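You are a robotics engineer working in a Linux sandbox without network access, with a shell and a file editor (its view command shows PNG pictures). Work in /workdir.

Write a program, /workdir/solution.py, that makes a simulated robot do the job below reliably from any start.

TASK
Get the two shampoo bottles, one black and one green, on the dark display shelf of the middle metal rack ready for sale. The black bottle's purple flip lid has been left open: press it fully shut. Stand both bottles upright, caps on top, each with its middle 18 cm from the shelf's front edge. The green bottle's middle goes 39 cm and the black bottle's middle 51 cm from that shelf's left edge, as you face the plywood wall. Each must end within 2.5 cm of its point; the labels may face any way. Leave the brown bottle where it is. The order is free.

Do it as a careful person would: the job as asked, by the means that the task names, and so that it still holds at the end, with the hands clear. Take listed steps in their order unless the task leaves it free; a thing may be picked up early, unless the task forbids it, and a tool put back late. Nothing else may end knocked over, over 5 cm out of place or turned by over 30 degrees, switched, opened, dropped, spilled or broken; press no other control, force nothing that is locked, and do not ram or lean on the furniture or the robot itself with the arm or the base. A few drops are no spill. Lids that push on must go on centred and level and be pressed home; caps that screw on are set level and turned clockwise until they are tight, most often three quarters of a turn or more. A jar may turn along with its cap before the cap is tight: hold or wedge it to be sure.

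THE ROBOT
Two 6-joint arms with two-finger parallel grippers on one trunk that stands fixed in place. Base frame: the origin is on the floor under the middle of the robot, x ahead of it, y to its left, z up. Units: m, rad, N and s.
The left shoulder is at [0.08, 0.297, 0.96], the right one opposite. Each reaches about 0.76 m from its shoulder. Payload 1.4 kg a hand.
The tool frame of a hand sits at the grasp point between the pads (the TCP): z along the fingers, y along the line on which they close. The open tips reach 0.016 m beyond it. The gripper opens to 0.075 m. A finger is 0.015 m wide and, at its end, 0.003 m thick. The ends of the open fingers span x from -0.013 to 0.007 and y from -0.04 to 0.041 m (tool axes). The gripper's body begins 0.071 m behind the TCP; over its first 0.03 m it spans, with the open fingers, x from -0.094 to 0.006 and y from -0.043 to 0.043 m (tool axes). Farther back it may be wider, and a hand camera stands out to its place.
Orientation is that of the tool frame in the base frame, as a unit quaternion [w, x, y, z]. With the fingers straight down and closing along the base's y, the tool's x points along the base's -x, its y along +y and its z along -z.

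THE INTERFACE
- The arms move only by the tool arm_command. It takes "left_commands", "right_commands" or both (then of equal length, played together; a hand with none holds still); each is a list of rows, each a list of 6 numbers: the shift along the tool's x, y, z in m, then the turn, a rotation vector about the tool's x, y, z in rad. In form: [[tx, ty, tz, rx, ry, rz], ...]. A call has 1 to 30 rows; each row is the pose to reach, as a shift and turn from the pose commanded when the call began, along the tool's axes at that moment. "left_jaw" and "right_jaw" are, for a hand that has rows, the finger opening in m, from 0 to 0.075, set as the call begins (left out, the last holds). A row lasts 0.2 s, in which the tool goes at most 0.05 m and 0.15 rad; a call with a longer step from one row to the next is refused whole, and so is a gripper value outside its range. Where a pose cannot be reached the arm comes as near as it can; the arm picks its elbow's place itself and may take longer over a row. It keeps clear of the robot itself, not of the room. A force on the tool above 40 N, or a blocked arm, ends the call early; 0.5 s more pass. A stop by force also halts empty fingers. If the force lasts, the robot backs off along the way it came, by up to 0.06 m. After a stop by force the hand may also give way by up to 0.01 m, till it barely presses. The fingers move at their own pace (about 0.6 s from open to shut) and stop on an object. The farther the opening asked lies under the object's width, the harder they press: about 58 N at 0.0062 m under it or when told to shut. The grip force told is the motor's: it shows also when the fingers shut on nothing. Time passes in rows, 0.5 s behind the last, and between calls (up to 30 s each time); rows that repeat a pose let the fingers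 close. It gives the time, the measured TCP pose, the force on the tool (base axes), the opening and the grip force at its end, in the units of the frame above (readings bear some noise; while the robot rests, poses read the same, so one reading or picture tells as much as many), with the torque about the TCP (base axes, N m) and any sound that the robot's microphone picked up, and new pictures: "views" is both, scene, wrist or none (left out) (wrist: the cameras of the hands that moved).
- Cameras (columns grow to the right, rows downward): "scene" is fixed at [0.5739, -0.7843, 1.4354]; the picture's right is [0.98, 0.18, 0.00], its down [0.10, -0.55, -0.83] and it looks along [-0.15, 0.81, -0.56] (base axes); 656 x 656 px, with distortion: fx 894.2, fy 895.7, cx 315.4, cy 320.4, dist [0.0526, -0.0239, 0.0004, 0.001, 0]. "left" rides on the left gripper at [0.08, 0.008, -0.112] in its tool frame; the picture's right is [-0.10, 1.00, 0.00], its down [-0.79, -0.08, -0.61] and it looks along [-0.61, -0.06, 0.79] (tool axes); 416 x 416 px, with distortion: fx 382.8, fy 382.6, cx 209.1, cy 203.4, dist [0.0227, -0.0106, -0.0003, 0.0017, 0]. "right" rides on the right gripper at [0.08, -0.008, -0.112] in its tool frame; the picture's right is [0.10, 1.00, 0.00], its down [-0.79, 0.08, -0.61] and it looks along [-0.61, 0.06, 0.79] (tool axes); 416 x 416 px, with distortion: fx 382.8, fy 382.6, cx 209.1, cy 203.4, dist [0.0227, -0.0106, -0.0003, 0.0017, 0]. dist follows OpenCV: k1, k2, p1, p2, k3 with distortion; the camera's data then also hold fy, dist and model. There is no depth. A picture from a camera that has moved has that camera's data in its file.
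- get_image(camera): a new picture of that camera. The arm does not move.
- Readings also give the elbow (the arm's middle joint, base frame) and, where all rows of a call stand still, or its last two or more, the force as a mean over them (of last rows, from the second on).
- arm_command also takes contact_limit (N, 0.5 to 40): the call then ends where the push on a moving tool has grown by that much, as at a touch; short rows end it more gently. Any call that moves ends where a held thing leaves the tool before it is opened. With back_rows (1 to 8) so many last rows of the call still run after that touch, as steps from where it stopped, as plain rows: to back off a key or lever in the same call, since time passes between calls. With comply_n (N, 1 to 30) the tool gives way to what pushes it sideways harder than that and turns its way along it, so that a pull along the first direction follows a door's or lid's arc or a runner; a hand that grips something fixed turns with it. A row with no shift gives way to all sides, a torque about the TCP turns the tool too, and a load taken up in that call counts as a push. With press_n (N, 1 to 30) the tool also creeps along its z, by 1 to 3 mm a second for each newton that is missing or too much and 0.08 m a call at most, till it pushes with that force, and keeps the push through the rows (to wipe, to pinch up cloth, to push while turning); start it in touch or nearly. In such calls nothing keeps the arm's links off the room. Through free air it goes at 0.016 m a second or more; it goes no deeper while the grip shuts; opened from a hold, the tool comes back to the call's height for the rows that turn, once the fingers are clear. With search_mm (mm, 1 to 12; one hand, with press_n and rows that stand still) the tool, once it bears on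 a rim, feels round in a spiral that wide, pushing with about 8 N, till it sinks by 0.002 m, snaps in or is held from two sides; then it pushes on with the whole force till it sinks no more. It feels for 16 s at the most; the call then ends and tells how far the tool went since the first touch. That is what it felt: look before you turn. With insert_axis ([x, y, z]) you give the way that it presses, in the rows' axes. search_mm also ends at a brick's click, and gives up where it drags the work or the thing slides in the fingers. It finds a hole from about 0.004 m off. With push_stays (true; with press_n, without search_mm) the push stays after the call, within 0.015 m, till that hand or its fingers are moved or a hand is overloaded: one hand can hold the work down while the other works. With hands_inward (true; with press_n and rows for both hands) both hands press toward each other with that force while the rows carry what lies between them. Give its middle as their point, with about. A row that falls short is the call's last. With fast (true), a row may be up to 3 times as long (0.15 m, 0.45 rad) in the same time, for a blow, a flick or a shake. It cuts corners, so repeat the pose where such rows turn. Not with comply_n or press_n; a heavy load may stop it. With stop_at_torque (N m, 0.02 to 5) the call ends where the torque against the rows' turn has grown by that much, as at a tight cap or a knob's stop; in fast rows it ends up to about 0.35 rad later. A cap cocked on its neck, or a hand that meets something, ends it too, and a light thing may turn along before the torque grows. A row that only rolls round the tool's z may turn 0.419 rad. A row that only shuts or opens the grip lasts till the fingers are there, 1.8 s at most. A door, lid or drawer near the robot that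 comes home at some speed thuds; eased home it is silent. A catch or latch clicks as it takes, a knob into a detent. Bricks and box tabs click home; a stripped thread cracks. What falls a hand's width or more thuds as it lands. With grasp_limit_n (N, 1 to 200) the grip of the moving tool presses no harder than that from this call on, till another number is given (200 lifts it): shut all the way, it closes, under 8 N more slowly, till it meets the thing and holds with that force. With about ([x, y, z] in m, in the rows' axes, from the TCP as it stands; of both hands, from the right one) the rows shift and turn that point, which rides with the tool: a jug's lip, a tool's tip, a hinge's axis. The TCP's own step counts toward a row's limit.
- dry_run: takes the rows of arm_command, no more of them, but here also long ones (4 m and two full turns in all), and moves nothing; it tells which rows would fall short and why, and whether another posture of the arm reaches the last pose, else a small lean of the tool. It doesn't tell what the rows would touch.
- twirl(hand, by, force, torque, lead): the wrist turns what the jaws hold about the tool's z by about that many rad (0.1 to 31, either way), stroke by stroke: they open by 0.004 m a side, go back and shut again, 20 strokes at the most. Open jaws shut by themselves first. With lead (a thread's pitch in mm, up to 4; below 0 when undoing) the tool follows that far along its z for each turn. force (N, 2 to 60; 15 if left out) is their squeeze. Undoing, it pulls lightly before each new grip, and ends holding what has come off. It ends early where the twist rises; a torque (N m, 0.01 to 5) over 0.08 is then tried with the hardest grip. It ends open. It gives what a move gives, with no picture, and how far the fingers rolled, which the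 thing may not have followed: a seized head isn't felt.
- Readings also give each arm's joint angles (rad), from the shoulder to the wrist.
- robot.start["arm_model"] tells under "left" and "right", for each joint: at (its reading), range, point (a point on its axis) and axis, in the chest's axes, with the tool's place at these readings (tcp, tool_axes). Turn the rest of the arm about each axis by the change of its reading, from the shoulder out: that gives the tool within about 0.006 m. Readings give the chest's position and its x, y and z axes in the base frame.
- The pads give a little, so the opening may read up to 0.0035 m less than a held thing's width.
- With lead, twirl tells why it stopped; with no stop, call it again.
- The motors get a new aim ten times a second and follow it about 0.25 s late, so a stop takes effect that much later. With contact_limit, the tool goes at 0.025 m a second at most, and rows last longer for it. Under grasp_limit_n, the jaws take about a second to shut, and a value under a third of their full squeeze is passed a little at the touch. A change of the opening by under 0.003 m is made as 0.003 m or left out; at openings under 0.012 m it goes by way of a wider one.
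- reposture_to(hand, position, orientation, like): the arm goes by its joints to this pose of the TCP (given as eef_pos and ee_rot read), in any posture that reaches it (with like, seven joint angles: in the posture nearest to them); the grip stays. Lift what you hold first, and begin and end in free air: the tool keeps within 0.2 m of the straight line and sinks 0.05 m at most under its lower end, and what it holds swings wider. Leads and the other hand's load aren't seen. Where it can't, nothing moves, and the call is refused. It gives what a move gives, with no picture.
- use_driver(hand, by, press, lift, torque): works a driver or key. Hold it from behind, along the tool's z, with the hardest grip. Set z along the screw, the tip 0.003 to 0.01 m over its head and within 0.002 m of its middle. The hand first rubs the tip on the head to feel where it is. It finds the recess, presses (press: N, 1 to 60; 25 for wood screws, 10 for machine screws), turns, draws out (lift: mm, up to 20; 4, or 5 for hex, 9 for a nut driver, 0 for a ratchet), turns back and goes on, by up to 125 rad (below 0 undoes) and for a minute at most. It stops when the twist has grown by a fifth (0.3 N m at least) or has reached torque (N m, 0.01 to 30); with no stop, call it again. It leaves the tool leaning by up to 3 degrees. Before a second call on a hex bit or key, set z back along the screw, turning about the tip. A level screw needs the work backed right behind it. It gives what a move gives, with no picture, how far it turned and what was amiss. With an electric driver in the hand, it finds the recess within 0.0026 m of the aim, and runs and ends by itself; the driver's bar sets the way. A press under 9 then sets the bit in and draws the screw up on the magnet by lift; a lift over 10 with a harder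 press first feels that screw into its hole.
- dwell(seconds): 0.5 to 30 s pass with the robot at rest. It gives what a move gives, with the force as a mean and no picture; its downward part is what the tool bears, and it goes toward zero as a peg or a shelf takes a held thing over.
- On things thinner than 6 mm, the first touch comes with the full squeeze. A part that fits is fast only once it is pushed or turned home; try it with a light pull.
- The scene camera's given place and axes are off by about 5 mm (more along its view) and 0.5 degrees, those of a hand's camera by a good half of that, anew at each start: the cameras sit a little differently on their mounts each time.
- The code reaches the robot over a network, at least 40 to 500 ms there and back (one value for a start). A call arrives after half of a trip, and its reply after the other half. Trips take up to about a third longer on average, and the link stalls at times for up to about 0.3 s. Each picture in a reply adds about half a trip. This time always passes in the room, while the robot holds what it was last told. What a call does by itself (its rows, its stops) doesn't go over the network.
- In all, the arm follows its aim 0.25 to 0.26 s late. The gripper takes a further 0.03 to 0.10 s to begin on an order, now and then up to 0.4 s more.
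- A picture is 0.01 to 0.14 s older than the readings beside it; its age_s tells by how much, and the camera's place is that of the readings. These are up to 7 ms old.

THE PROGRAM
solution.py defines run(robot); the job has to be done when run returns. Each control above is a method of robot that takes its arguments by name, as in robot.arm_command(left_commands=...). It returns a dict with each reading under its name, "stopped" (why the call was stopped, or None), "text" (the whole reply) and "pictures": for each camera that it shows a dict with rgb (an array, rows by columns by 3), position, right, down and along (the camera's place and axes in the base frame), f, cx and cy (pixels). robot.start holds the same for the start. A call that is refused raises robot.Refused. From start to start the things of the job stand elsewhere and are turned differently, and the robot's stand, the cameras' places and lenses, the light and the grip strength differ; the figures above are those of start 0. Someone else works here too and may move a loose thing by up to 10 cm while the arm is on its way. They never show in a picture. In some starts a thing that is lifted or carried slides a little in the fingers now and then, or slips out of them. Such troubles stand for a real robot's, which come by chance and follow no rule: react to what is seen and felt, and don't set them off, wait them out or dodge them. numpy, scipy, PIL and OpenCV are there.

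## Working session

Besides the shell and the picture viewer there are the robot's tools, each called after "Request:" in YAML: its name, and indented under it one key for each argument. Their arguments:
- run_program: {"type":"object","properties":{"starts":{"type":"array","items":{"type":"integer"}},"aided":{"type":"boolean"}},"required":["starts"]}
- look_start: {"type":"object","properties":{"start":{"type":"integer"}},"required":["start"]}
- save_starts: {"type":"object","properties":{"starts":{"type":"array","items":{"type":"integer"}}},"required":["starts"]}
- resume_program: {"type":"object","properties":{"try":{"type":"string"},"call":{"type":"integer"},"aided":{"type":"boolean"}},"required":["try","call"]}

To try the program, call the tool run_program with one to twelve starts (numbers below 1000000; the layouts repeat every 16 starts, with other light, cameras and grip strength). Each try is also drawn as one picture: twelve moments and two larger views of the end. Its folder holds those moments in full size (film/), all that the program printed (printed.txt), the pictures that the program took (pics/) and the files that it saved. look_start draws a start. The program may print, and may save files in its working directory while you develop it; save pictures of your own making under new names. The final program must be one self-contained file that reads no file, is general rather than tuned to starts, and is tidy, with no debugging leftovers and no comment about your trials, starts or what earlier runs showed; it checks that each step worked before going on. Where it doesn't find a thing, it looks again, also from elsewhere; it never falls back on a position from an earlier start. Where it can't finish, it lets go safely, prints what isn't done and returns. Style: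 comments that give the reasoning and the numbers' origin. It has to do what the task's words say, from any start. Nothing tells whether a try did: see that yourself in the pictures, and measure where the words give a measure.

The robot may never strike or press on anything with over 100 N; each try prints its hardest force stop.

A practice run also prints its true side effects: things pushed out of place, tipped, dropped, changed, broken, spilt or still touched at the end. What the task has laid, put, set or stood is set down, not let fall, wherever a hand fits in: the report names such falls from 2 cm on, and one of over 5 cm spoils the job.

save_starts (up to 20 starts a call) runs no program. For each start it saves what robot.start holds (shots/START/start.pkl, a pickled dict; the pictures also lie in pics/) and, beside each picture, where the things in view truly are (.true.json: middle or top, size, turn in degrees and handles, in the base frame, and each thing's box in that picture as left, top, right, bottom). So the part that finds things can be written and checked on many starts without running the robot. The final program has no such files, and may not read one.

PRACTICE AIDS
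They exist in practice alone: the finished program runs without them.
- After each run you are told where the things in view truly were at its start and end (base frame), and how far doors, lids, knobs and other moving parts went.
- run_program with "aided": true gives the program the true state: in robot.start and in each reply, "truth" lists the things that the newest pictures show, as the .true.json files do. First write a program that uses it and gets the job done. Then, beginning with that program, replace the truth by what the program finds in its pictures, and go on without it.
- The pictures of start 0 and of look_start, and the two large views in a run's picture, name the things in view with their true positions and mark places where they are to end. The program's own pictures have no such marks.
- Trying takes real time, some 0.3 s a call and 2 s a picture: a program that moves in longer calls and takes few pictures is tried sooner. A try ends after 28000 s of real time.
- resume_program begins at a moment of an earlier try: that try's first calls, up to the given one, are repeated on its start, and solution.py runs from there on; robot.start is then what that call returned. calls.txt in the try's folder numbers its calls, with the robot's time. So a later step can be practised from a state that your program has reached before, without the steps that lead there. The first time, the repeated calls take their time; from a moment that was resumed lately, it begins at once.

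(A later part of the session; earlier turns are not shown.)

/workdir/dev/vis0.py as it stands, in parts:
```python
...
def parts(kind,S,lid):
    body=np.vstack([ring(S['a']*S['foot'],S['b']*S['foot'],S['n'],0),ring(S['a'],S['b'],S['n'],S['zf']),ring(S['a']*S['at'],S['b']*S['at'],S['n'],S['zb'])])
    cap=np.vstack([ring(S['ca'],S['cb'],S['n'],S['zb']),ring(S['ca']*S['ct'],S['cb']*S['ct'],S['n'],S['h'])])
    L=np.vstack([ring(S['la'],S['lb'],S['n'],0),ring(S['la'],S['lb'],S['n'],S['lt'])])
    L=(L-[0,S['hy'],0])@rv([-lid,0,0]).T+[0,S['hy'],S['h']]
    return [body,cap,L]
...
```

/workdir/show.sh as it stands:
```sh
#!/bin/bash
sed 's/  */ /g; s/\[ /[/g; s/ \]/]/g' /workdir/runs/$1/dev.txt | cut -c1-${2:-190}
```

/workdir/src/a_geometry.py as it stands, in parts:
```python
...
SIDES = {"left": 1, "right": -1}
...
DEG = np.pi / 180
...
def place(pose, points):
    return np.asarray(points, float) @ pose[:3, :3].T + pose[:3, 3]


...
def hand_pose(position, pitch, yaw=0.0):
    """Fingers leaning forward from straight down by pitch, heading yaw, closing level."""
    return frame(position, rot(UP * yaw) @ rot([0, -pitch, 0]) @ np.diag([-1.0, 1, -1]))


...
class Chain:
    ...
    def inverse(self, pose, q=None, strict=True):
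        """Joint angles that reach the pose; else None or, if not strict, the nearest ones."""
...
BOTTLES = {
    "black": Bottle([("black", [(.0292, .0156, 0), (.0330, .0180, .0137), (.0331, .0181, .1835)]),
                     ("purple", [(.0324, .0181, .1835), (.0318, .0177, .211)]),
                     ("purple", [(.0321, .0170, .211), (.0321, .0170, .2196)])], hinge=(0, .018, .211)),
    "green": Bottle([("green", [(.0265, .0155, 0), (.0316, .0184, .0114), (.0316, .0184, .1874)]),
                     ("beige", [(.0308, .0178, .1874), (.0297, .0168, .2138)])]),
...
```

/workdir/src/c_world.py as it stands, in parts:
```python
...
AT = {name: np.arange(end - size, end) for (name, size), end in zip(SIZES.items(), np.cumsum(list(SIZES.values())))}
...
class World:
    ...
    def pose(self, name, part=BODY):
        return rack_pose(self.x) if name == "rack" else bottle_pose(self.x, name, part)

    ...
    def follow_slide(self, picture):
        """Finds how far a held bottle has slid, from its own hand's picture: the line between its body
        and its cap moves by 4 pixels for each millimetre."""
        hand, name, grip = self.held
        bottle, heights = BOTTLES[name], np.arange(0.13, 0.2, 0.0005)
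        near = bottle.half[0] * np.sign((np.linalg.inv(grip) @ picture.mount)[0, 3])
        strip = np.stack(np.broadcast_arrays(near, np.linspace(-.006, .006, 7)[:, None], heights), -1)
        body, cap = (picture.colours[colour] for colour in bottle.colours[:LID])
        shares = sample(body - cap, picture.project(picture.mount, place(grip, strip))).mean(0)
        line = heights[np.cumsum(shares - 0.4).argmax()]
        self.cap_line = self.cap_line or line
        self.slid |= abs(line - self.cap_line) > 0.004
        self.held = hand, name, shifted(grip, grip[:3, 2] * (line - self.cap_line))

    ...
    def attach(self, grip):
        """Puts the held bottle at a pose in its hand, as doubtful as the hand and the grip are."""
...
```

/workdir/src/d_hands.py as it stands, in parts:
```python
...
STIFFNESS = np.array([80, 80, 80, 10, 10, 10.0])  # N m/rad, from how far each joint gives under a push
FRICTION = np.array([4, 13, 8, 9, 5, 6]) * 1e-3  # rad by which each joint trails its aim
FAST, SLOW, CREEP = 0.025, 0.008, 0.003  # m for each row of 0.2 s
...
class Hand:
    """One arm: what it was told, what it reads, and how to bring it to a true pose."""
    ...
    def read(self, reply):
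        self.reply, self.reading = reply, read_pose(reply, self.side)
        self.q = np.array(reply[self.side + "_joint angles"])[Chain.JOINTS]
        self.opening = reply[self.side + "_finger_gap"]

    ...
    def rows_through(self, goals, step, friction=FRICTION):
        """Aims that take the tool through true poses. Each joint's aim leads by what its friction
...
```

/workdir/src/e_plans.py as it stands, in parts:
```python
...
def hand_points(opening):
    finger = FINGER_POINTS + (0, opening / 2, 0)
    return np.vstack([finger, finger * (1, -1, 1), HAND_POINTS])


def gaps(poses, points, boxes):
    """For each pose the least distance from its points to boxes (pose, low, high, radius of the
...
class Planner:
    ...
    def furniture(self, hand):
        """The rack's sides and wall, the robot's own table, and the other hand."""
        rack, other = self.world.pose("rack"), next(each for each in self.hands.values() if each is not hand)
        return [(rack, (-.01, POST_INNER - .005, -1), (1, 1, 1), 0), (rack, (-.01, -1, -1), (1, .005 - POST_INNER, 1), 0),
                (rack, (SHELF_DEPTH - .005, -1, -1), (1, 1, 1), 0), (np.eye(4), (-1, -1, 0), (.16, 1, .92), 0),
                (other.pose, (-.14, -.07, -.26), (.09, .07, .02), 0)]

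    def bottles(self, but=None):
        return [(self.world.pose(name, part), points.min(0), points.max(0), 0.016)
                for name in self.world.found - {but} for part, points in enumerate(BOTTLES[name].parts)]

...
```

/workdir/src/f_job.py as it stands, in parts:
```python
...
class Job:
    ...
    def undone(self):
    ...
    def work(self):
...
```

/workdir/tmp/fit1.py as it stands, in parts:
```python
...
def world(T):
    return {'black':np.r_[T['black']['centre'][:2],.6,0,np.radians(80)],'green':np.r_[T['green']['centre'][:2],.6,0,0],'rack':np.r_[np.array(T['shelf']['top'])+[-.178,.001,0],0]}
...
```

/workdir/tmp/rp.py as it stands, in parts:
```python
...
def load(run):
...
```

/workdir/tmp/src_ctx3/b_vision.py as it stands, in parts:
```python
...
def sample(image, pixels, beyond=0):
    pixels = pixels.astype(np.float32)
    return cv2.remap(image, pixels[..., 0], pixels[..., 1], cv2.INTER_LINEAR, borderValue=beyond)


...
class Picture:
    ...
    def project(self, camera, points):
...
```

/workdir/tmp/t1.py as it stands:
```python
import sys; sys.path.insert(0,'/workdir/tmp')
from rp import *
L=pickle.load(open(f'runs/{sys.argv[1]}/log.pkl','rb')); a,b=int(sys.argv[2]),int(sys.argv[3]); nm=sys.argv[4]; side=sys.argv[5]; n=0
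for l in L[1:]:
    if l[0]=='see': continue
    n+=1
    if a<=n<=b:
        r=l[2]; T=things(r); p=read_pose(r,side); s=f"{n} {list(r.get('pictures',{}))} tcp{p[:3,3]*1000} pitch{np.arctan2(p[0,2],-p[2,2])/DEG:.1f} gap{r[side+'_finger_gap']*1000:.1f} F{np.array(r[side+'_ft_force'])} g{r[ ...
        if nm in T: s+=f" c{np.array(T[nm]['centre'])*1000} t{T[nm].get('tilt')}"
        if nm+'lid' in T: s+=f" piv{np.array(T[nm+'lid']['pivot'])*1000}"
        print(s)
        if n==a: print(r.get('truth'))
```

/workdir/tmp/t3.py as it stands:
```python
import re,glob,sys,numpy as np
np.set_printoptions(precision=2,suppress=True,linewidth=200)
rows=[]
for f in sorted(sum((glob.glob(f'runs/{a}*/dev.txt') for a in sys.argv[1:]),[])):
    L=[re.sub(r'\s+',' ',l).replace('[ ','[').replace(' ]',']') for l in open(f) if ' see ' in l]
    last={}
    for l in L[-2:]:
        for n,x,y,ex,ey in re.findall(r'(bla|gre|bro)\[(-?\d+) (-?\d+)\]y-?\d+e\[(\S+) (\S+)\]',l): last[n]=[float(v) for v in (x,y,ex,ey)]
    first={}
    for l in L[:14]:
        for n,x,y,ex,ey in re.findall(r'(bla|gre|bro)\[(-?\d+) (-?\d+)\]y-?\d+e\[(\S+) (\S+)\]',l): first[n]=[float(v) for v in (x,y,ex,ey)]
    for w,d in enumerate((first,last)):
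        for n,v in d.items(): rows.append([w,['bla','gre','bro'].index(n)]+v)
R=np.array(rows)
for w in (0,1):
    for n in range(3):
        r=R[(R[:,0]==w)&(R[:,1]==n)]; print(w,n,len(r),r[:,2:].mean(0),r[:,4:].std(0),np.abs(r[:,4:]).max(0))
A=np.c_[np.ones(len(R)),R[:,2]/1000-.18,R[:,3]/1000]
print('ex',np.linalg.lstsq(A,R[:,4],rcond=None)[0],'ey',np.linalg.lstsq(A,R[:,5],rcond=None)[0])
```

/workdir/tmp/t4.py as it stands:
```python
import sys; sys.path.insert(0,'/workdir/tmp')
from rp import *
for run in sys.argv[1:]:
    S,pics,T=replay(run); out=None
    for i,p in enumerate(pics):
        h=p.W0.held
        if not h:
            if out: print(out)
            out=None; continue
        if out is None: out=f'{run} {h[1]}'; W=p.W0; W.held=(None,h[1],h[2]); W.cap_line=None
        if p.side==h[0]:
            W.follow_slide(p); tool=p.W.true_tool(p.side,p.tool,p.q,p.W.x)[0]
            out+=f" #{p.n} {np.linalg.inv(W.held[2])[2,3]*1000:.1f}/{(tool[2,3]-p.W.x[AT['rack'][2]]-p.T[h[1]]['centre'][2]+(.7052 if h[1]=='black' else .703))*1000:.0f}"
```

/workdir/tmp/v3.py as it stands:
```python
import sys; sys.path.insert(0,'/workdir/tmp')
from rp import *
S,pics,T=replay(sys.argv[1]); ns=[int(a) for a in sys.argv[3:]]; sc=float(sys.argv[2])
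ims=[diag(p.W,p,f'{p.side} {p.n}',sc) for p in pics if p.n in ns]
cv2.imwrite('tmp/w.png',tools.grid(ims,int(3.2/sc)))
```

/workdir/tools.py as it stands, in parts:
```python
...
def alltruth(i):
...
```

Request:
run_program:
  starts: [44,47,33,10,45,48,49,50]
  aided: true

```text
start 44: the program ran to its end; ended at 206 s after 94 calls; force stops 0; side effects: none; picture: runs/017_start44/film.png
truly, at the start (base frame, m): flip lid middle [0.446, 0.065, 0.83], turned to 80.0 degrees (shut 0.0, open 165.0); shampoo bottle middle [0.446, 0.046, 0.705], turned 0.0 degrees; middle rack display shelf top [0.578, -0.101, 0.6], turned -90.0 degrees; shampoo bottle middle [0.449, 0.192, 0.703], turned 0.0 degrees; flip lid middle [0.449, 0.192, 0.81], turned to -0.0 degrees (shut 0.0, open 165.0); conditioner bottle middle [0.603, 0.265, 0.706], turned -86.0 degrees
truly, at the end (base frame, m): flip lid middle [0.575, -0.163, 0.815], turned to -0.0 degrees (shut 0.0, open 165.0); shampoo bottle middle [0.575, -0.162, 0.705], turned 1.0 degrees; middle rack display shelf top [0.578, -0.101, 0.6], turned -90.0 degrees; shampoo bottle middle [0.577, -0.041, 0.703], turned -1.0 degrees
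truly, parts that move: flip lid turns from 0 (shut) to 165 (open) degrees: 80 at the start, -0 to 80 on the way, -0 at the end; flip lid turns from 0 (shut) to 165 (open) degrees: -0 at the start, -0 to -0 on the way, -0 at the end; flip lid turns from 0 (shut) to 165 (open) degrees: 0 at the start, 0 to 0 on the way, 0 at the end; flip lid turns from 0 (shut) to 165 (open) degrees: -0 at the start, -0 to -0 on the way, -0 at the end; flip lid turns from 0 (shut) to 165 (open) degrees: -0 at the start, -0 to -0 on the way, -0 at the end; flip lid turns from 0 (shut) to 165 (open) degrees: -0 at the start, -0 to -0 on the way, -0 at the end; flip lid turns from 0 (shut) to 165 (open) degrees: -0 at the start, -0 to -0 on the way, -0 at the end; flip lid turns from 0 (shut) to 165 (open) degrees: -0 at the start, -0 to -0 on the way, -0 at the end
Done.
calls 94 pictures 64 real 357

start 47: the program ran to its end; ended at 178 s after 80 calls; force stops 0; side effects: none; picture: runs/017_start47/film.png
truly, at the start (base frame, m): flip lid middle [0.467, -0.079, 0.83], turned to 80.0 degrees (shut 0.0, open 165.0); shampoo bottle middle [0.467, -0.098, 0.705], turned 0.0 degrees; middle rack display shelf top [0.578, -0.101, 0.6], turned -90.0 degrees; shampoo bottle middle [0.445, 0.095, 0.703], turned 0.0 degrees; flip lid middle [0.445, 0.095, 0.81], turned to -0.0 degrees (shut 0.0, open 165.0)
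truly, at the end (base frame, m): flip lid middle [0.574, -0.162, 0.815], turned to -0.0 degrees (shut 0.0, open 165.0); shampoo bottle middle [0.574, -0.162, 0.705], turned 1.0 degrees; middle rack display shelf top [0.578, -0.101, 0.6], turned -90.0 degrees; shampoo bottle middle [0.583, -0.041, 0.703], turned 0.0 degrees
truly, parts that move: flip lid turns from 0 (shut) to 165 (open) degrees: 80 at the start, -0 to 80 on the way, -0 at the end; flip lid turns from 0 (shut) to 165 (open) degrees: -0 at the start, -0 to -0 on the way, -0 at the end; flip lid turns from 0 (shut) to 165 (open) degrees: 0 at the start, 0 to 0 on the way, 0 at the end; flip lid turns from 0 (shut) to 165 (open) degrees: 0 at the start, 0 to 0 on the way, 0 at the end; flip lid turns from 0 (shut) to 165 (open) degrees: 0 at the start, 0 to 0 on the way, 0 at the end; flip lid turns from 0 (shut) to 165 (open) degrees: 0 at the start, 0 to 0 on the way, 0 at the end; flip lid turns from 0 (shut) to 165 (open) degrees: 0 at the start, 0 to 0 on the way, 0 at the end; flip lid turns from 0 (shut) to 165 (open) degrees: 0 at the start, 0 to 0 on the way, 0 at the end
Done.
calls 80 pictures 54 real 299

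start 33: the program ran to its end; ended at 181 s after 83 calls; force stops 0; side effects: none; picture: runs/017_start33/film.png
truly, at the start (base frame, m): flip lid middle [0.463, -0.06, 0.83], turned to 80.0 degrees (shut 0.0, open 165.0); shampoo bottle middle [0.463, -0.079, 0.705], turned 0.0 degrees; middle rack display shelf top [0.578, -0.051, 0.6], turned -90.0 degrees; shampoo bottle middle [0.44, 0.093, 0.703], turned 0.0 degrees; flip lid middle [0.44, 0.093, 0.81], turned to -0.0 degrees (shut 0.0, open 165.0)
truly, at the end (base frame, m): flip lid middle [0.575, -0.115, 0.815], turned to -0.0 degrees (shut 0.0, open 165.0); shampoo bottle middle [0.575, -0.115, 0.705], turned 0.0 degrees; middle rack display shelf top [0.578, -0.051, 0.6], turned -90.0 degrees; shampoo bottle middle [0.577, 0.006, 0.703], turned 0.0 degrees
truly, parts that move: flip lid turns from 0 (shut) to 165 (open) degrees: 80 at the start, 0 to 80 on the way, 0 at the end; flip lid turns from 0 (shut) to 165 (open) degrees: -0 at the start, -0 to -0 on the way, -0 at the end; flip lid turns from 0 (shut) to 165 (open) degrees: 0 at the start, 0 to 0 on the way, 0 at the end; flip lid turns from 0 (shut) to 165 (open) degrees: 4.1 at the start, 4.1 to 4.1 on the way, 4.1 at the end; flip lid turns from 0 (shut) to 165 (open) degrees: -0 at the start, -0 to -0 on the way, 0 at the end; flip lid turns from 0 (shut) to 165 (open) degrees: 0 at the start, 0 to 0 on the way, 0 at the end; flip lid turns from 0 (shut) to 165 (open) degrees: 0 at the start, 0 to 0 on the way, 0 at the end; flip lid turns from 0 (shut) to 165 (open) degrees: 0 at the start, 0 to 0 on the way, 0 at the end
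Done.
calls 83 pictures 55 real 314

start 10: the program ran to its end; ended at 240 s after 105 calls; force stops 0; side effects: none; picture: runs/017_start10/film.png
truly, at the start (base frame, m): flip lid middle [0.404, -0.237, 0.83], turned to 80.0 degrees (shut 0.0, open 165.0); shampoo bottle middle [0.404, -0.256, 0.705], turned 0.0 degrees; middle rack display shelf top [0.528, -0.1, 0.6], turned -90.0 degrees; shampoo bottle middle [0.378, -0.036, 0.703], turned 0.0 degrees; flip lid middle [0.378, -0.036, 0.81], turned to -0.0 degrees (shut 0.0, open 165.0); conditioner bottle middle [0.553, 0.072, 0.706], turned -86.0 degrees
truly, at the end (base frame, m): flip lid middle [0.532, -0.163, 0.815], turned to -0.0 degrees (shut 0.0, open 165.0); shampoo bottle middle [0.532, -0.163, 0.705], turned 1.0 degrees; middle rack display shelf top [0.528, -0.1, 0.6], turned -90.0 degrees; shampoo bottle middle [0.532, -0.046, 0.703], turned 0.0 degrees
truly, parts that move: flip lid turns from 0 (shut) to 165 (open) degrees: 80 at the start, 0 to 80 on the way, -0 at the end; flip lid turns from 0 (shut) to 165 (open) degrees: -0 at the start, -0 to -0 on the way, -0 at the end; flip lid turns from 0 (shut) to 165 (open) degrees: 0 at the start, 0 to 0 on the way, 0 at the end; flip lid turns from 0 (shut) to 165 (open) degrees: -0 at the start, -0 to -0 on the way, -0 at the end; flip lid turns from 0 (shut) to 165 (open) degrees: -0 at the start, -0 to -0 on the way, -0 at the end; flip lid turns from 0 (shut) to 165 (open) degrees: -0 at the start, -0 to -0 on the way, -0 at the end; flip lid turns from 0 (shut) to 165 (open) degrees: -0 at the start, -0 to -0 on the way, -0 at the end; flip lid turns from 0 (shut) to 165 (open) degrees: -0 at the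 start, -0 to -0 on the way, -0 at the end
Starting the step again: the black bottle has slipped in the fingers.
Done.
calls 105 pictures 69 real 407

start 45: the program ran to its end; ended at 209 s after 87 calls; force stops 0; side effects: none; picture: runs/017_start45/film.png
truly, at the start (base frame, m): flip lid middle [0.442, -0.1, 0.83], turned to 80.0 degrees (shut 0.0, open 165.0); shampoo bottle middle [0.442, -0.119, 0.705], turned 0.0 degrees; middle rack display shelf top [0.578, -0.101, 0.6], turned -90.0 degrees; shampoo bottle middle [0.434, 0.125, 0.703], turned 0.0 degrees; flip lid middle [0.434, 0.125, 0.81], turned to -0.0 degrees (shut 0.0, open 165.0)
truly, at the end (base frame, m): flip lid middle [0.572, -0.159, 0.815], turned to -0.0 degrees (shut 0.0, open 165.0); shampoo bottle middle [0.572, -0.16, 0.705], turned 0.0 degrees; middle rack display shelf top [0.578, -0.101, 0.6], turned -90.0 degrees; shampoo bottle middle [0.581, -0.04, 0.703], turned 0.0 degrees
truly, parts that move: flip lid turns from 0 (shut) to 165 (open) degrees: 80 at the start, -0 to 80 on the way, 0 at the end; flip lid turns from 0 (shut) to 165 (open) degrees: -0 at the start, -0 to -0 on the way, -0 at the end; flip lid turns from 0 (shut) to 165 (open) degrees: 0 at the start, 0 to 0 on the way, 0 at the end; flip lid turns from 0 (shut) to 165 (open) degrees: 0 at the start, 0 to 0 on the way, 0 at the end; flip lid turns from 0 (shut) to 165 (open) degrees: 0.1 at the start, 0.1 to 0.1 on the way, 0.1 at the end; flip lid turns from 0 (shut) to 165 (open) degrees: 0.1 at the start, 0.1 to 0.1 on the way, 0.1 at the end; flip lid turns from 0 (shut) to 165 (open) degrees: 0.1 at the start, 0.1 to 0.1 on the way, 0.1 at the end; flip lid turns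 from 0 (shut) to 165 (open) degrees: 0.1 at the start, 0.1 to 0.1 on the way, 0.1 at the end
Done.
calls 87 pictures 57 real 345

start 48: the program ran to its end; ended at 214 s after 82 calls; force stops 0; side effects: none; picture: runs/017_start48/film.png
truly, at the start (base frame, m): flip lid middle [0.511, 0.094, 0.83], turned to 80.0 degrees (shut 0.0, open 165.0); shampoo bottle middle [0.511, 0.075, 0.705], turned 0.0 degrees; middle rack display shelf top [0.578, 0.0, 0.6], turned -90.0 degrees; shampoo bottle middle [0.48, 0.314, 0.703], turned 0.0 degrees; flip lid middle [0.48, 0.314, 0.81], turned to -0.0 degrees (shut 0.0, open 165.0); conditioner bottle middle [0.603, 0.415, 0.706], turned -86.0 degrees
truly, at the end (base frame, m): flip lid middle [0.581, -0.065, 0.815], turned to -0.0 degrees (shut 0.0, open 165.0); shampoo bottle middle [0.581, -0.065, 0.705], turned 0.0 degrees; middle rack display shelf top [0.578, 0.0, 0.6], turned -90.0 degrees; shampoo bottle middle [0.578, 0.054, 0.703], turned 0.0 degrees
truly, parts that move: flip lid turns from 0 (shut) to 165 (open) degrees: 80 at the start, 0 to 80 on the way, -0 at the end; flip lid turns from 0 (shut) to 165 (open) degrees: -0 at the start, -0 to -0 on the way, -0 at the end; flip lid turns from 0 (shut) to 165 (open) degrees: 0 at the start, 0 to 0 on the way, 0 at the end; flip lid turns from 0 (shut) to 165 (open) degrees: 0 at the start, 0 to 0 on the way, 0 at the end; flip lid turns from 0 (shut) to 165 (open) degrees: 0 at the start, 0 to 0 on the way, 0 at the end; flip lid turns from 0 (shut) to 165 (open) degrees: 0 at the start, 0 to 0 on the way, 0 at the end; flip lid turns from 0 (shut) to 165 (open) degrees: 0 at the start, 0 to 0 on the way, 0 at the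 end; flip lid turns from 0 (shut) to 165 (open) degrees: 0 at the start, 0 to 0 on the way, 0 at the end
Done.
calls 82 pictures 59 real 362

start 49: the program ran to its end; ended at 219 s after 82 calls; force stops 0; side effects: none; picture: runs/017_start49/film.png
truly, at the start (base frame, m): flip lid middle [0.463, -0.06, 0.83], turned to 80.0 degrees (shut 0.0, open 165.0); shampoo bottle middle [0.463, -0.079, 0.705], turned 0.0 degrees; middle rack display shelf top [0.578, -0.051, 0.6], turned -90.0 degrees; shampoo bottle middle [0.44, 0.093, 0.703], turned 0.0 degrees; flip lid middle [0.44, 0.093, 0.81], turned to -0.0 degrees (shut 0.0, open 165.0); conditioner bottle middle [0.603, 0.203, 0.706], turned -86.0 degrees
truly, at the end (base frame, m): flip lid middle [0.582, -0.112, 0.815], turned to -0.0 degrees (shut 0.0, open 165.0); shampoo bottle middle [0.582, -0.111, 0.705], turned 0.0 degrees; middle rack display shelf top [0.578, -0.051, 0.6], turned -90.0 degrees; shampoo bottle middle [0.579, 0.005, 0.703], turned 0.0 degrees
truly, parts that move: flip lid turns from 0 (shut) to 165 (open) degrees: 80 at the start, 0 to 80 on the way, -0 at the end; flip lid turns from 0 (shut) to 165 (open) degrees: -0 at the start, -0 to -0 on the way, -0 at the end; flip lid turns from 0 (shut) to 165 (open) degrees: 0 at the start, 0 to 0 on the way, 0 at the end; flip lid turns from 0 (shut) to 165 (open) degrees: 0 at the start, 0 to 0 on the way, 0 at the end; flip lid turns from 0 (shut) to 165 (open) degrees: 0 at the start, 0 to 0 on the way, 0 at the end; flip lid turns from 0 (shut) to 165 (open) degrees: 0 at the start, 0 to 0 on the way, 0 at the end; flip lid turns from 0 (shut) to 165 (open) degrees: 0 at the start, 0 to 0 on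 the way, 0 at the end; flip lid turns from 0 (shut) to 165 (open) degrees: 0 at the start, 0 to 0 on the way, 0 at the end
Done.
calls 82 pictures 53 real 358

start 50: the program ran to its end; ended at 239 s after 100 calls; force stops 0; side effects: none; picture: runs/017_start50/film.png
truly, at the start (base frame, m): flip lid middle [0.485, -0.028, 0.83], turned to 80.0 degrees (shut 0.0, open 165.0); shampoo bottle middle [0.485, -0.047, 0.705], turned 0.0 degrees; middle rack display shelf top [0.528, -0.101, 0.6], turned -90.0 degrees; shampoo bottle middle [0.476, 0.121, 0.703], turned 0.0 degrees; flip lid middle [0.476, 0.121, 0.81], turned to -0.0 degrees (shut 0.0, open 165.0); conditioner bottle middle [0.623, 0.19, 0.706], turned -86.0 degrees
truly, at the end (base frame, m): flip lid middle [0.534, -0.151, 0.815], turned to -0.0 degrees (shut 0.0, open 165.0); shampoo bottle middle [0.534, -0.151, 0.705], turned 1.0 degrees; middle rack display shelf top [0.528, -0.101, 0.6], turned -90.0 degrees; shampoo bottle middle [0.528, -0.039, 0.703], turned 0.0 degrees; flip lid middle [0.528, -0.039, 0.81], turned to -0.0 degrees (shut 0.0, open 165.0)
truly, parts that move: flip lid turns from 0 (shut) to 165 (open) degrees: 80 at the start, -0 to 80 on the way, -0 at the end; flip lid turns from 0 (shut) to 165 (open) degrees: -0 at the start, -0 to -0 on the way, 0 at the end; flip lid turns from 0 (shut) to 165 (open) degrees: 0 at the start, 0 to 0 on the way, 0 at the end; flip lid turns from 0 (shut) to 165 (open) degrees: 0 at the start, 0 to 0 on the way, 0 at the end; flip lid turns from 0 (shut) to 165 (open) degrees: 0 at the start, 0 to 0 on the way, 0 at the end; flip lid turns from 0 (shut) to 165 (open) degrees: 0 at the start, 0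 to 0 on the way, 0 at the end; flip lid turns from 0 (shut) to 165 (open) degrees: 0 at the start, 0 to 0 on the way, 0 at the end; flip lid turns from 0 (shut) to 165 (open) degrees: 0 at the start, 0 to 0 on the way, 0 at the end
Done.
calls 100 pictures 63 real 399
```

```bash
cd /workdir; for s in 44 47 33 10 45 48 49 50; do echo == $s; ./show.sh 017_start$s 150| grep -v '^#[0-9]* see' | grep -v ' in[01]' | grep -v 'fold\|lid view\|heard' | awk '/slid|Starting/{print prev; print; keep=1; next} /PLAN|down|press/{print; keep=0; next} {if(keep){print; keep=0}; prev=$0}' | sed 's/np.float64//; s/array//' | cut -c1-130; done; python3 tmp/t3.py 017
```

```text
== 44
#25 press15 d[-0.4 -0.5 0.3][-0. 0.3 -0.1] T[446 46 705] tilt0 lid-0.0
PLAN black ('right', (168.0), 50, 0.075, ([-68.9, 0. , 57.9]))
#55 down z14.8 [0.1 -0.] W3.8 gap36.5 T[577 -160 722] tilt1 lid0.0
#57 down z-0.9 [-0.1 0.3] T[576 -160 706] tilt1 lid0.0
PLAN green ('left', (168.0), 50, 0.075, ([-68.9, 0.6, 57.9]))
#87 down z14.0 [0.1 0.3] W3.4 gap35.2 T[579 -39 715] tilt1
#89 down z2.0 [0.1 -0.1] T[578 -39 703] tilt1
== 47
#21 press9 d[0.2 -0.8 0.4][-0.4 0.1 -0.4] T[467 -98 705] tilt0 lid-0.0
PLAN black ('right', (168.0), 50, 0.075, ([-68.9, -0.2, 57.9]))
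#44 down z15.1 [0. 0.2] W3.9 gap36.6 T[577 -160 721] tilt1 lid0.0
#46 down z-0.4 [-0. 0.3] T[575 -160 706] tilt1 lid0.0
PLAN green ('left', (168.0), 50, 0.075, ([-68.9, -0.3, 57.9]))
#73 down z14.6 [0.1 0.1] W3.3 gap35.3 T[582 -38 715] tilt2
#75 down z2.2 [0.1 -0.3] T[583 -39 703] tilt2
== 33
#22 press6 d[0.2 -0.4 -0.8][-0.2 -0.3 -0.1] T[463 -79 705] tilt0 lid0.1
PLAN black ('right', (168.0), 50, 0.075, ([-68.9, 1. , 57.9]))
#46 leg7 tcp[2.1 0. 175.1] z9.3 d[0.1 0.5 0.6][0.3 0.1 0.1] W3.6 gap36.3 T[577 -110 716] tilt2 lid0.1
#47 slid tcp[2.1 -0. 176.8] z7.4 [0.3 0.3] W3.6 gap36.3 T[577 -110 716] tilt2 lid0.1
#48 down z12.3 [0.1 0.2] W3.6 gap36.3 T[577 -111 720] tilt2 lid0.1
#51 down z1.1 [-0.1 0.5] T[575 -112 706] tilt2 lid0.0
PLAN green ('left', (168.0), 50, 0.075, ([-68.9, 0.4, 57.9]))
#76 down z14.4 [0.1 0.] W3.6 gap35.3 T[577 9 716] tilt2
#78 down z1.8 [0.1 -0.2] T[577 9 703] tilt2
== 10
#23 press9 d[-1. -0.8 0.7][-0.6 -0. -0.2] T[404 -256 705] tilt0 lid0.0
PLAN black ('right', (168.0), 50, 0.075, ([-68.9, -0.6, 57.9]))
#39 leg0 tcp[3.4 0. 192.6] z-3.2 d[6.7 2. 7.3][0.5 -1.9 0.] W3.6 gap35.6 T[399 -258 706] tilt2 lid-0.0
#40 slid tcp[3.4 0. 192.6] z-3.6 [0.5 -1.9] W3.6 gap35.6 T[399 -258 706] tilt2 lid-0.0
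#39 leg0 tcp[3.4 0. 192.6] z-3.2 d[6.7 2. 7.3][0.5 -1.9 0.] W3.6 gap35.6 T[399 -258 706] tilt2 lid-0.0
Starting the step again: the black bottle has slipped in the fingers.
#40 down z-3.4 [0.5 -1.9] W3.6 gap35.6 T[399 -258 706] tilt2 lid-0.0
#43 down z-4.3 [-0.1 -0.3] T[404 -256 707] tilt4 lid-0.0
PLAN black ('right', (168.0), 50, 0.075, ([-68.9, -2.1, 57.9]))
#64 leg6 tcp[2.2 0. 171.2] z9.0 d[-0.1 0.2 -0.4][0.1 -0.2 0.3] W3.9 gap36.4 T[486 -197 720] tilt1 lid0.0
#65 slid tcp[2.2 0. 171.2] z9.1 [0.1 -0.2] W3.9 gap36.4 T[486 -197 720] tilt1 lid0.0
#67 leg7 tcp[2.2 0. 166.2] z19.7 d[-0.9 0.2 0.8][0.3 -0.3 -0.] W3.9 gap36.4 T[500 -186 725] tilt1 lid0.0
#67 leg7 tcp[2.2 0. 166.2] z19.7 d[-0.9 0.2 0.8][0.3 -0.3 -0.] W3.9 gap36.4 T[500 -186 725] tilt1 lid0.0
#68 slid tcp[2.2 0. 166.2] z19.8 [0.3 -0.3] W3.9 gap36.4 T[500 -186 725] tilt1 lid0.0
#70 leg8 tcp[2.2 0. 166.2] z16.0 d[-0.8 0.2 2.2][-0. -0.3 0.2] W3.9 gap36.4 T[514 -176 721] tilt1 lid0.0
#71 down z14.4 [0.1 -0.2] W3.7 gap36.4 T[530 -163 719] tilt1 lid0.0
#74 down z-0.0 [0.1 -0.4] T[532 -161 706] tilt1 lid0.0
PLAN green ('right', (168.0), 50, 0.075, ([-38. , -0.3, 81.6]))
#98 down z15.4 [0. -0.2] W3.5 gap35.3 T[530 -44 717] tilt1
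#100 down z0.5 [0.1 -0.2] T[531 -44 703] tilt1
== 45
#21 press6 d[-1.6 -1.4 0.3][-0.3 0.2 -0.] T[442 -119 705] tilt0 lid0.1
PLAN black ('right', (168.0), 50, 0.075, ([-68.9, -0.1, 57.9]))
#47 down z12.9 [0.1 0.2] W3.9 gap36.6 T[574 -158 720] tilt1 lid0.1
#49 down z-0.9 [0.1 0.3] T[572 -159 706] tilt1 lid0.1
PLAN green ('left', (168.0), 50, 0.075, ([-68.9, -0.1, 57.9]))
#80 down z15.7 [0.1 0.2] W3.3 gap35.5 T[583 -38 716] tilt1
#82 down z2.5 [0.1 0.1] T[582 -38 703] tilt1
== 48
#22 press12 d[-0.7 0. -0.2][0. 0.3 -0.3] T[511 75 705] tilt0 lid0.1
PLAN black ('left', (168.0), 50, 0.075, ([-68.9, 0.1, 57.9]))
#44 down z13.9 [-0.1 -0.2] W3.5 gap36.4 T[581 -62 719] tilt1 lid0.0
#46 down z-0.2 [0. 0.1] T[581 -63 706] tilt1 lid0.0
PLAN green ('left', (168.0), 50, 0.075, ([-68.9, -0.1, 57.9]))
#75 down z13.8 [-0. 0.1] W3.3 gap35.2 T[579 57 716] tilt2
#77 down z0.5 [0. 0.2] T[578 57 703] tilt2
== 49
#25 press18 d[-0. -1.5 -3.4][-0.5 -0.1 0.] T[463 -79 705] tilt0 lid0.1
PLAN black ('right', (168.0), 50, 0.075, ([-68.9, 1. , 57.9]))
#48 down z13.9 [0.3 -0.1] W3.6 gap36.4 T[581 -110 719] tilt1 lid0.0
#50 down z-0.3 [-0. 0.1] T[582 -110 706] tilt1 lid0.0
PLAN green ('left', (168.0), 50, 0.075, ([-68.9, 1. , 57.9]))
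#75 down z15.4 [0.1 0.1] W3.6 gap35.3 T[578 8 716] tilt2
#77 down z2.8 [0.1 -0.] T[579 8 703] tilt2
== 50
#23 press9 d[-0.7 0.9 -0.1][-0. 0.2 -0.2] T[485 -47 705] tilt0 lid-0.0
PLAN black ('right', (168.0), 50, 0.075, ([-68.9, 0.7, 57.9]))
#47 down z13.2 [0.1 -0.2] W4.0 gap36.5 T[533 -152 719] tilt0 lid0.0
#49 down z-2.7 [0.1 0.1] T[534 -152 705] tilt0 lid0.0
PLAN green ('left', (168.0), 50, 0.075, ([-68.9, 2.1, 57.9]))
#75 down z14.6 [-0.4 -0.1] W3.3 gap35.0 T[533 -40 715] tilt2
#77 down z2.2 [-0.4 -0.3] T[535 -42 703] tilt2
PLAN green ('right', (168.0), 50, 0.075, ([-68.9, 1.3, 57.9]))
#93 down z10.6 [-0. 0.2] W3.8 gap35.0 T[526 -38 711] tilt2
#95 down z0.4 [0.4 -0.1] T[528 -37 703] tilt1
0 0 8 [74.25  4.25  1.6  -0.97] [0.75 1.94] [2.7 4.1]
0 1 8 [ 56.25 198.88   0.94  -0.53] [1.87 1.34] [3.6 2.5]
0 2 7 [213.29 281.43   0.11  -0.79] [0.64 0.74] [1.  1.9]
1 0 8 [178.75 -63.75   0.66  -2.32] [0.65 2.64] [1.8 5.5]
1 1 8 [180.38  54.62   1.09  -2.12] [0.61 2.54] [2.1 4.9]
1 2 3 [202.67 247.33  -0.5    0.6 ] [0.16 2.63] [0.7 4.2]
ex [ 0.8  -4.31 -1.54] ey [-1.88 -5.54  4.44]
```

```bash
cd /workdir; cat tmp/p1.py
```

```text
import sys; sys.path.insert(0,'/workdir/tmp')
from rp import *
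class R: pass
for i in range(16):
    r=R(); r.start=tools.load(i); T=tools.alltruth(i); J=Job(r); W=J.world
    o=np.array(T['shelf']['top'])+[-.178,.001,0] if 'shelf' in T else None
    if o is None: print(i,'no shelf'); continue
    W.x[AT['rack']]=[*o,0]
    for n in BOTTLES:
        if n in T: W.x[AT[n][:2]]=T[n]['centre'][:2]; W.found.add(n); W.known.add(n)
    for s,h in J.hands.items():
        h.reading=hand_pose([.21,SIDES[s]*.28,1.],14*DEG,-SIDES[s]*.5); h.q=h.chain.inverse(h.reading)
    W.x[AT['black'][6]]=80*DEG
    h,ax=J.lid_hand(); s=f'{i} lid {h.side[0]}{np.arccos(-ax[2,2])/DEG:.0f}'; W.x[AT['black'][6]]=0
    for n in ('black','green'):
        t=time.time(); plan=J.plan.move(n,J.spot(n))
        if plan is None: s+=f' | {n} NONE'; continue
        h,grip,op,back=plan; way=J.plan.carry(h,n,grip,J.spot(n)); r0=J.plan.run_in(h,W.pose(n)@grip)[0]
        wy=J.plan.way(h,shifted(W.pose(n)@grip,back),op)
        W.x[AT[n][:2]]=J.spot(n)[:2]; W.x[AT[n][5]]=heading_of(way[-1]); r1=J.plan.run_in(h,W.pose(n)@grip)
        s+=f' | {n} {h.side[0]} h{grip[2,3]} p{np.arccos(-grip[2,2])/DEG:.0f} o{op} up{back[2]*1000:.0f} in{r0*1000:.0f} w{len(wy)} c{len(way)} y{heading_of(way[-1])/DEG:.0f} out{r1[0]*1000:.0f} {time.time()-t:.1f}s'
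    print(s)
```

```bash
cd /workdir; ./show.sh 017_start50 170 | sed -n '/^#74 /,/^#90 /p'; python3 tmp/t1.py 017_start50 77 84 green left | grep -v "^\[" | cut -c1-130;  python3 tmp/v3.py 017_start10 1 62 63 64 67 69 70
```

```text
#74 see l lid-0/0.0 | r0:2/2 J [0, 0, 0]
#74 leg8 tcp[2.7 0. 166.9] z14.2 d[-0.7 -0.7 0.2][-0.4 -0.1 0.1] W3.3 gap35.0 T[527 -22 715] tilt2
#75 see l lid-0/0.0 | J [0, 0, 0]
#75 leg9 tcp[2.7 0. 166.9] z14.6 d[-0.7 -1.1 0.5][-0.4 -0.1 -0.1] W3.3 gap35.0 T[533 -40 715] tilt2
#75 down z14.6 [-0.4 -0.1] W3.3 gap35.0 T[533 -40 715] tilt2
#77 see l lid-0/-0.0 | r0:9/9 J [0, 0, 0]
#77 down z2.2 [-0.4 -0.3] T[535 -42 703] tilt2
#81 see l bla[185 -57]y-1e[1.2 -5.7] gre[186 50]y-2e[0.3 -4.1] lid-0/-0.0 | bla:58/69 gre:74/76 r0:36/45 J [0, 0, 0]
#82 see r bla[185 -57]y-0e[1.3 -6.1] gre[187 49]y-1e[1.2 -5.] lid-0/-0.0 | bla:69/82 gre:79/81 r0:39/39 J [0, 0, 0]
PLAN green ('right', np.float64(168.0), 50, 0.075, array([-68.9, 1.3, 57.9]))
#84 see r bla[185 -56]y0e[1.2 -5.2] gre[187 50]y-1e[1.2 -4.3] lid-0/-0.0 | bla:58/74 gre:106/113 r0:39/42 J [0, 1, 0]
#86 see r gre[187 50]y-1e[1.2 -4.3] lid-0/-0.0 | gre:111/119 J [0, 1, 0]
#86 in1 d[-1.1 0.2 0.4][0. -0.1 0.] T[536 -46 703] tilt0
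#87 see r bla[185 -57]y0e[1.3 -5.5] gre[187 50]y-1e[1.3 -4.4] lid-0/-0.0 | bla:37/55 gre:152/155 r0:2/2 J [0, 1, 0]
#87 in0.5 d[-1. 1.7 -0.8][0.1 0.2 -0.1] T[536 -46 703] tilt0
#88 see r gre[187 50]y-1e[1.3 -4.4] lid-0/-0.0 | gre:163/184 r0:9/9 J [0, 0, 0]
#88 in0 d[1.2 0.2 -1.][-0. -0.2 0.2] T[536 -46 703] tilt0
#90 see r lid-0/-0.0 | r0:3/3 J [0, 0, 0]
77 ['left'] tcp[538.3 -46.2 774.3] pitch51.2 gap35.0 F[-3.8  2.8  1.7] g35.5 c[535. -42. 703.] t2 piv[645. 191. 609.]
78 [] tcp[538.6 -46.  774.8] pitch51.2 gap35.0 F[-1.6  0.5  0.6] g36.2 c[535. -42. 703.] t2 piv[645. 191. 609.]
79 [] tcp[538.6 -45.9 774.9] pitch51.2 gap75.0 F[-0.6 -0.4  0.4] g0.2 c[536. -48. 703.] t1 piv[645. 191. 609.]
80 [] tcp[467.9 -44.6 829.9] pitch50.8 gap75.0 F[ 4.5 -4.2 -1.9] g0.0 c[536. -46. 703.] t0 piv[645. 191. 609.]
81 ['left'] tcp[213.1 274.5 999.2] pitch12.9 gap75.0 F[-0.3 -1.  -1.5] g0.1 c[536. -46. 703.] t0 piv[536. -28. 806.]
82 ['right'] tcp[213.2 274.5 999.3] pitch12.9 gap75.0 F[-0.5 -0.3 -1.2] g0.1 c[536. -46. 703.] t0 piv[536. -28. 806.]
83 [] tcp[213.3 274.6 999.6] pitch12.9 gap75.0 F[ 0.8 -1.7 -2.2] g0.1 c[536. -46. 703.] t0 piv[645. 191. 609.]
84 ['right'] tcp[213.4 274.6 999.6] pitch12.9 gap75.0 F[ 0.3 -1.7 -2.6] g0.0 c[536. -46. 703.] t0 piv[645. 191. 609.]
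```

View /workdir/tmp/w.png

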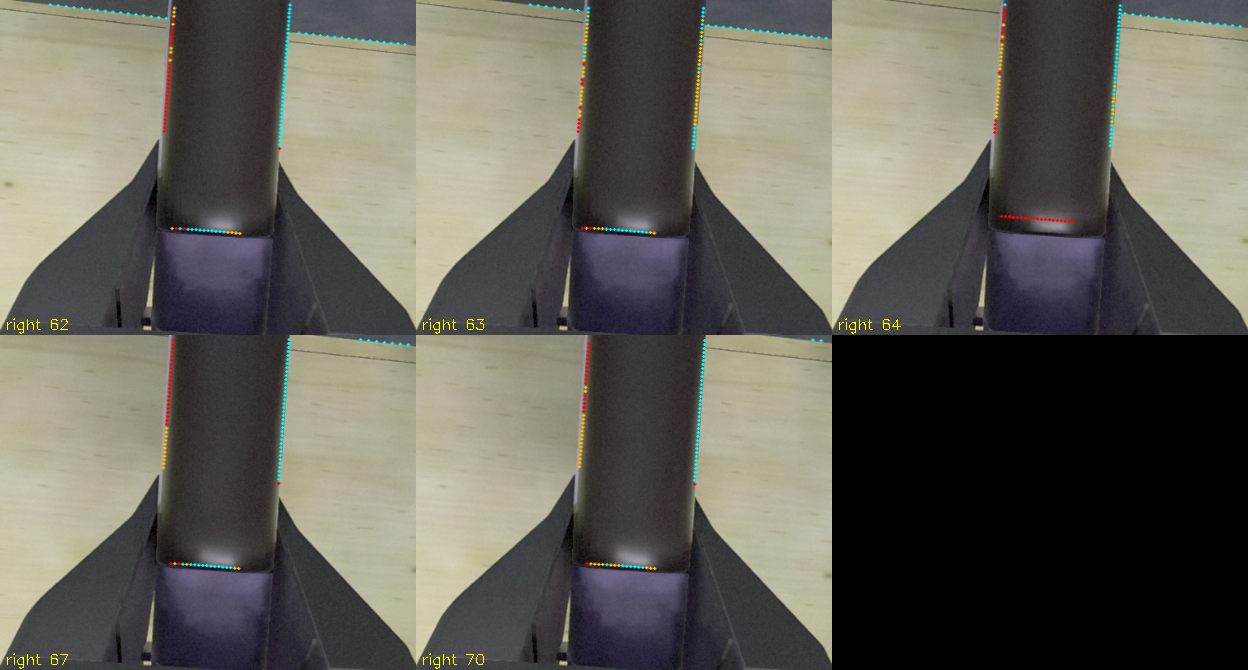

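```bash
cd /workdir; python3 - <<'E'
p='src/c_world.py'; s=open(p).read()
s=s.replace("np.linspace(-.006, .006, 7)[:, None]","np.linspace(-.009, .009, 10)[:, None]")
s=s.replace('''        shares = sample(body - cap, picture.project(picture.mount, place(grip, strip))).mean(0)
        line = heights[np.cumsum(shares - 0.4).argmax()]
''','''        # Glints and shadows have neither colour, and count only a little against the body.
        votes = sample(body - 2 * cap - 0.15, picture.project(picture.mount, place(grip, strip))).mean(0)
        line = heights[np.cumsum(votes).argmax()]
''')
open(p,'w').write(s)
E
sed -i 's|out+=f" #{p.n} {np.linalg.inv(W.held\[2\])\[2,3\]\*1000:.1f}/|out+=f" {np.linalg.inv(W.held[2])[2,3]*1000:.0f}/|' tmp/t4.py; python3 tmp/t4.py 017_start10 017_start33 017_start44 017_start45 017_start48 017_start50 016_start44 016_start47 016_start37 015_start32 | cut -c1-200
cat > tmp/p2.py <<'E'
"""kinematic stand-in: perfect arms and pictures, to find dead ends in the planning"""
import sys; sys.path.insert(0,'/workdir/tmp')
from rp import *
import builtins
def note(*a,**k): pass
MSG=[]
def print(*a,**k): MSG.append(' '.join(map(str,a)))
FRICTION[:]=0; STIFFNESS[:]=1e6
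class R: Refused=KeyError
def send(h,aims,opening=None,**o):
    W=h.world
    if opening is not None:
        h.opening=opening
        if 'grasp_limit_n' in o: h.opening=.036
    for a in aims[::2]+aims[-1:]:
        h.reading=h.aim=a
        if W.held and W.held[0] is h: W.attach(W.held[2])
        near=[n for n in W.found if not(W.held and W.held[1]==n) and not(h.opening<.04 and n=='black' and not W.held) and h.opening!=.036 or (W.held and W.held[1]!=n)]
        bx=[(W.pose(n,p),P.min(0),P.max(0),.016) for n in near for p,P in enumerate(BOTTLES[n].parts)]+J.plan.furniture(h)
        pts=hand_points(h.opening)
        if W.held and W.held[0] is h: pts=np.vstack([pts,place(W.held[2],BOTTLES[W.held[1]].parts[0][::2])])
        J.least=min(J.least,gaps([a],pts,bx)[0])
    h.q=h.chain.inverse(h.reading,h.q,strict=False); h.reply={'heard':'click','stopped':None}
def look(h,*goals,step=FAST,opening=None):
    aims=h.rows_through(goals,step)
    if aims: h.send(aims,opening)
    return set(h.world.found)
Hand.send=send; Hand.look=look; Hand.weigh=lambda h,g:None
starts={}
def trial(k):
    global J
    i=k%16; rng=np.random.default_rng(k)
    if i not in starts: starts[i]=tools.load(i),tools.alltruth(i)
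    r=R(); r.start,T=starts[i]; J=Job(r); W=J.world; J.least=1; MSG.clear()
    o=np.array(T['shelf']['top'])+[-.178,.001,0]; W.x[AT['rack']]=[*o,0]
    for n in BOTTLES:
        if n in T: W.x[AT[n][:2]]=T[n]['centre'][:2]; W.found.add(n); W.known.add(n)
    for s,h in J.hands.items():
        h.aim=h.reading=hand_pose([.21,SIDES[s]*.28,1.],14*DEG,-SIDES[s]*.5); h.q=h.chain.inverse(h.reading)
    W.x[AT['black'][6]]=80*DEG; J.surveyed=True; n=['black','green'][rng.integers(2)]; p0=W.x[AT[n][:2]].copy()
    while k>=16:
        a=rng.uniform(0,7); p=p0+rng.uniform(.04,.1)*np.array([np.cos(a),np.sin(a)]); W.x[AT[n][:2]]=p; W.x[AT[n][5]]=rng.uniform(-1,1)*TURN*DEG
        if o[0]+.028<p[0]<o[0]+.31 and abs(p[1]-o[1])<.38 and gaps([W.pose(n)],BOTTLES[n].parts[0],J.plan.bottles(but=n))[0]>CLEAR: break
    d=' '.join(f"{m[:3]}{((W.x[AT[m][:2]])*1000).round().astype(int)}" for m in sorted(W.found))+f' {n}{W.x[AT[n][5]]/DEG:.0f} f{o[:2]*1000}'
    t=time.time(); J.work(); u=J.undone(); sb=sorted(set(m[24:] for m in MSG if m.startswith('Start')))
    np_=sum(m.startswith('PLAN') and not m.endswith('None') for m in MSG)
    if u or sb or J.least<.002 or np_>2 or V: builtins.print(k,d,f'least{J.least*1000:.0f} moves{np_} {time.time()-t:.0f}s',u,sb,flush=True)
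    return bool(u)
TURN=float(sys.argv[3]); CLEAR=.02; V=len(sys.argv)>4
ks=range(int(sys.argv[1]),int(sys.argv[2])); bad=sum(trial(k) for k in ks); builtins.print('bad',bad,'of',len(ks))
E
export OMP_NUM_THREADS=1 OPENBLAS_NUM_THREADS=1; (timeout 500 python3 tmp/p2.py 0 64 0 > tmp/p2a.txt 2>&1 & timeout 500 python3 tmp/p2.py 64 128 30 > tmp/p2b.txt 2>&1; wait); cat tmp/p2a.txt tmp/p2b.txt | cut -c1-300
```

```text
017_start10 black 168/168 190/188 189/187
017_start10 black 167/167 167/167 167/166 167/166 166/166 166/166 167/166 167/165 166/166 166/166 166/167 166/165
017_start10 green 167/167 167/168 167/168 167/168 167/169 167/168 167/169 167/169 167/169 167/168 167/168
017_start33 black 170/170 170/169 170/168 170/168 170/168 170/168 170/168 170/168 175/174 175/172
017_start33 green 168/169 168/169 168/170 168/169 168/170 168/170 168/170 168/170 168/170 168/170 168/170 168/170
017_start44 black 165/166 165/166 165/165 165/165 165/165 165/165 165/164 165/165 165/164 165/164 165/164 165/164 165/163 165/163 165/163 165/164
017_start44 green 166/166 167/167 167/168 167/168 167/169 167/168 166/168 166/168 167/169 167/168 167/169 167/168 166/168 167/169 167/169 167/168 166/168
017_start45 black 166/165 166/166 167/167 167/166 166/166 166/166 166/165 166/165 166/165 166/165 166/165
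017_start45 green 159/160 159/159 159/160 159/160 159/161 159/161 159/161 159/161 159/161 159/161 159/161 159/161 159/161 159/161 159/161
017_start48 black 166/165 166/166 166/166 166/166 166/166 166/166 166/166 166/167 166/166 166/166 166/165
017_start48 green 167/167 168/168 167/167 167/168 167/168 167/168 167/167 167/167 167/168 167/168 167/168 167/168 167/168 167/167 167/168 167/168 167/168
017_start50 black 160/161 159/161 160/160 160/160 159/159 160/159 160/160 160/159 160/157
017_start50 green 167/167 167/167 167/167 167/168 166/168 167/169 167/168 167/169 167/169 167/169 167/169 167/169
017_start50 green 168/168 168/171 168/171 168/169
016_start44 black 167/168 168/168 171/169 171/170 171/169 171/169 170/169
016_start44 green 166/167 185/187 182/188 182/188
016_start44 green 167/167 167/168 167/168 167/168 167/169 166/168
016_start47 black 167/167 167/166 185/184 185/184 184/186 184/187 183/186
016_start47 green 168/169 168/169 167/169 167/170 167/171 167/170
016_start37 black 197/199 198/196 198/196 198/197 198/197 198/196
016_start37 green 168/170 168/170 172/173 172/174 172/173
015_start32 black 168/168 174/174 174/174
015_start32 black 170/168 170/168
015_start32 black 168/167 168/168 168/168 169/165
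015_start32 green 168/169 168/169
015_start32 green 168/168 168/169
015_start32 green 167/168 167/168
015_start32 green 167/167 167/168 166/168
015_start32 green 167/167 166/167
015_start32 green 169/169 170/170 169/170 169/170 170/170 170/169
Traceback (most recent call last):
  File "/workdir/tmp/p2.py", line 50, in <module>
    ks=range(int(sys.argv[1]),int(sys.argv[2])); bad=sum(trial(k) for k in ks); builtins.print('bad',bad,'of',len(ks))
                                                     ~~~^^^^^^^^^^^^^^^^^^^^^^
  File "/workdir/tmp/p2.py", line 50, in <genexpr>
    ks=range(int(sys.argv[1]),int(sys.argv[2])); bad=sum(trial(k) for k in ks); builtins.print('bad',bad,'of',len(ks))
                                                         ~~~~~^^^
  File "/workdir/tmp/p2.py", line 45, in trial
    t=time.time(); J.work(); u=J.undone(); sb=sorted(set(m[24:] for m in MSG if m.startswith('Start')))
                   ~~~~~~^^
  File "<string>", line 1293, in work
  File "<string>", line 1260, in step
  File "<string>", line 1094, in shut_lid
NameError: name 'note' is not defined. Did you mean: 'None'?
Traceback (most recent call last):
  File "/workdir/tmp/p2.py", line 50, in <module>
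    ks=range(int(sys.argv[1]),int(sys.argv[2])); bad=sum(trial(k) for k in ks); builtins.print('bad',bad,'of',len(ks))
                                                     ~~~^^^^^^^^^^^^^^^^^^^^^^
  File "/workdir/tmp/p2.py", line 50, in <genexpr>
    ks=range(int(sys.argv[1]),int(sys.argv[2])); bad=sum(trial(k) for k in ks); builtins.print('bad',bad,'of',len(ks))
                                                         ~~~~~^^^
  File "/workdir/tmp/p2.py", line 45, in trial
    t=time.time(); J.work(); u=J.undone(); sb=sorted(set(m[24:] for m in MSG if m.startswith('Start')))
                   ~~~~~~^^
  File "<string>", line 1293, in work
  File "<string>", line 1260, in step
  File "<string>", line 1094, in shut_lid
NameError: name 'note' is not defined. Did you mean: 'None'?
```

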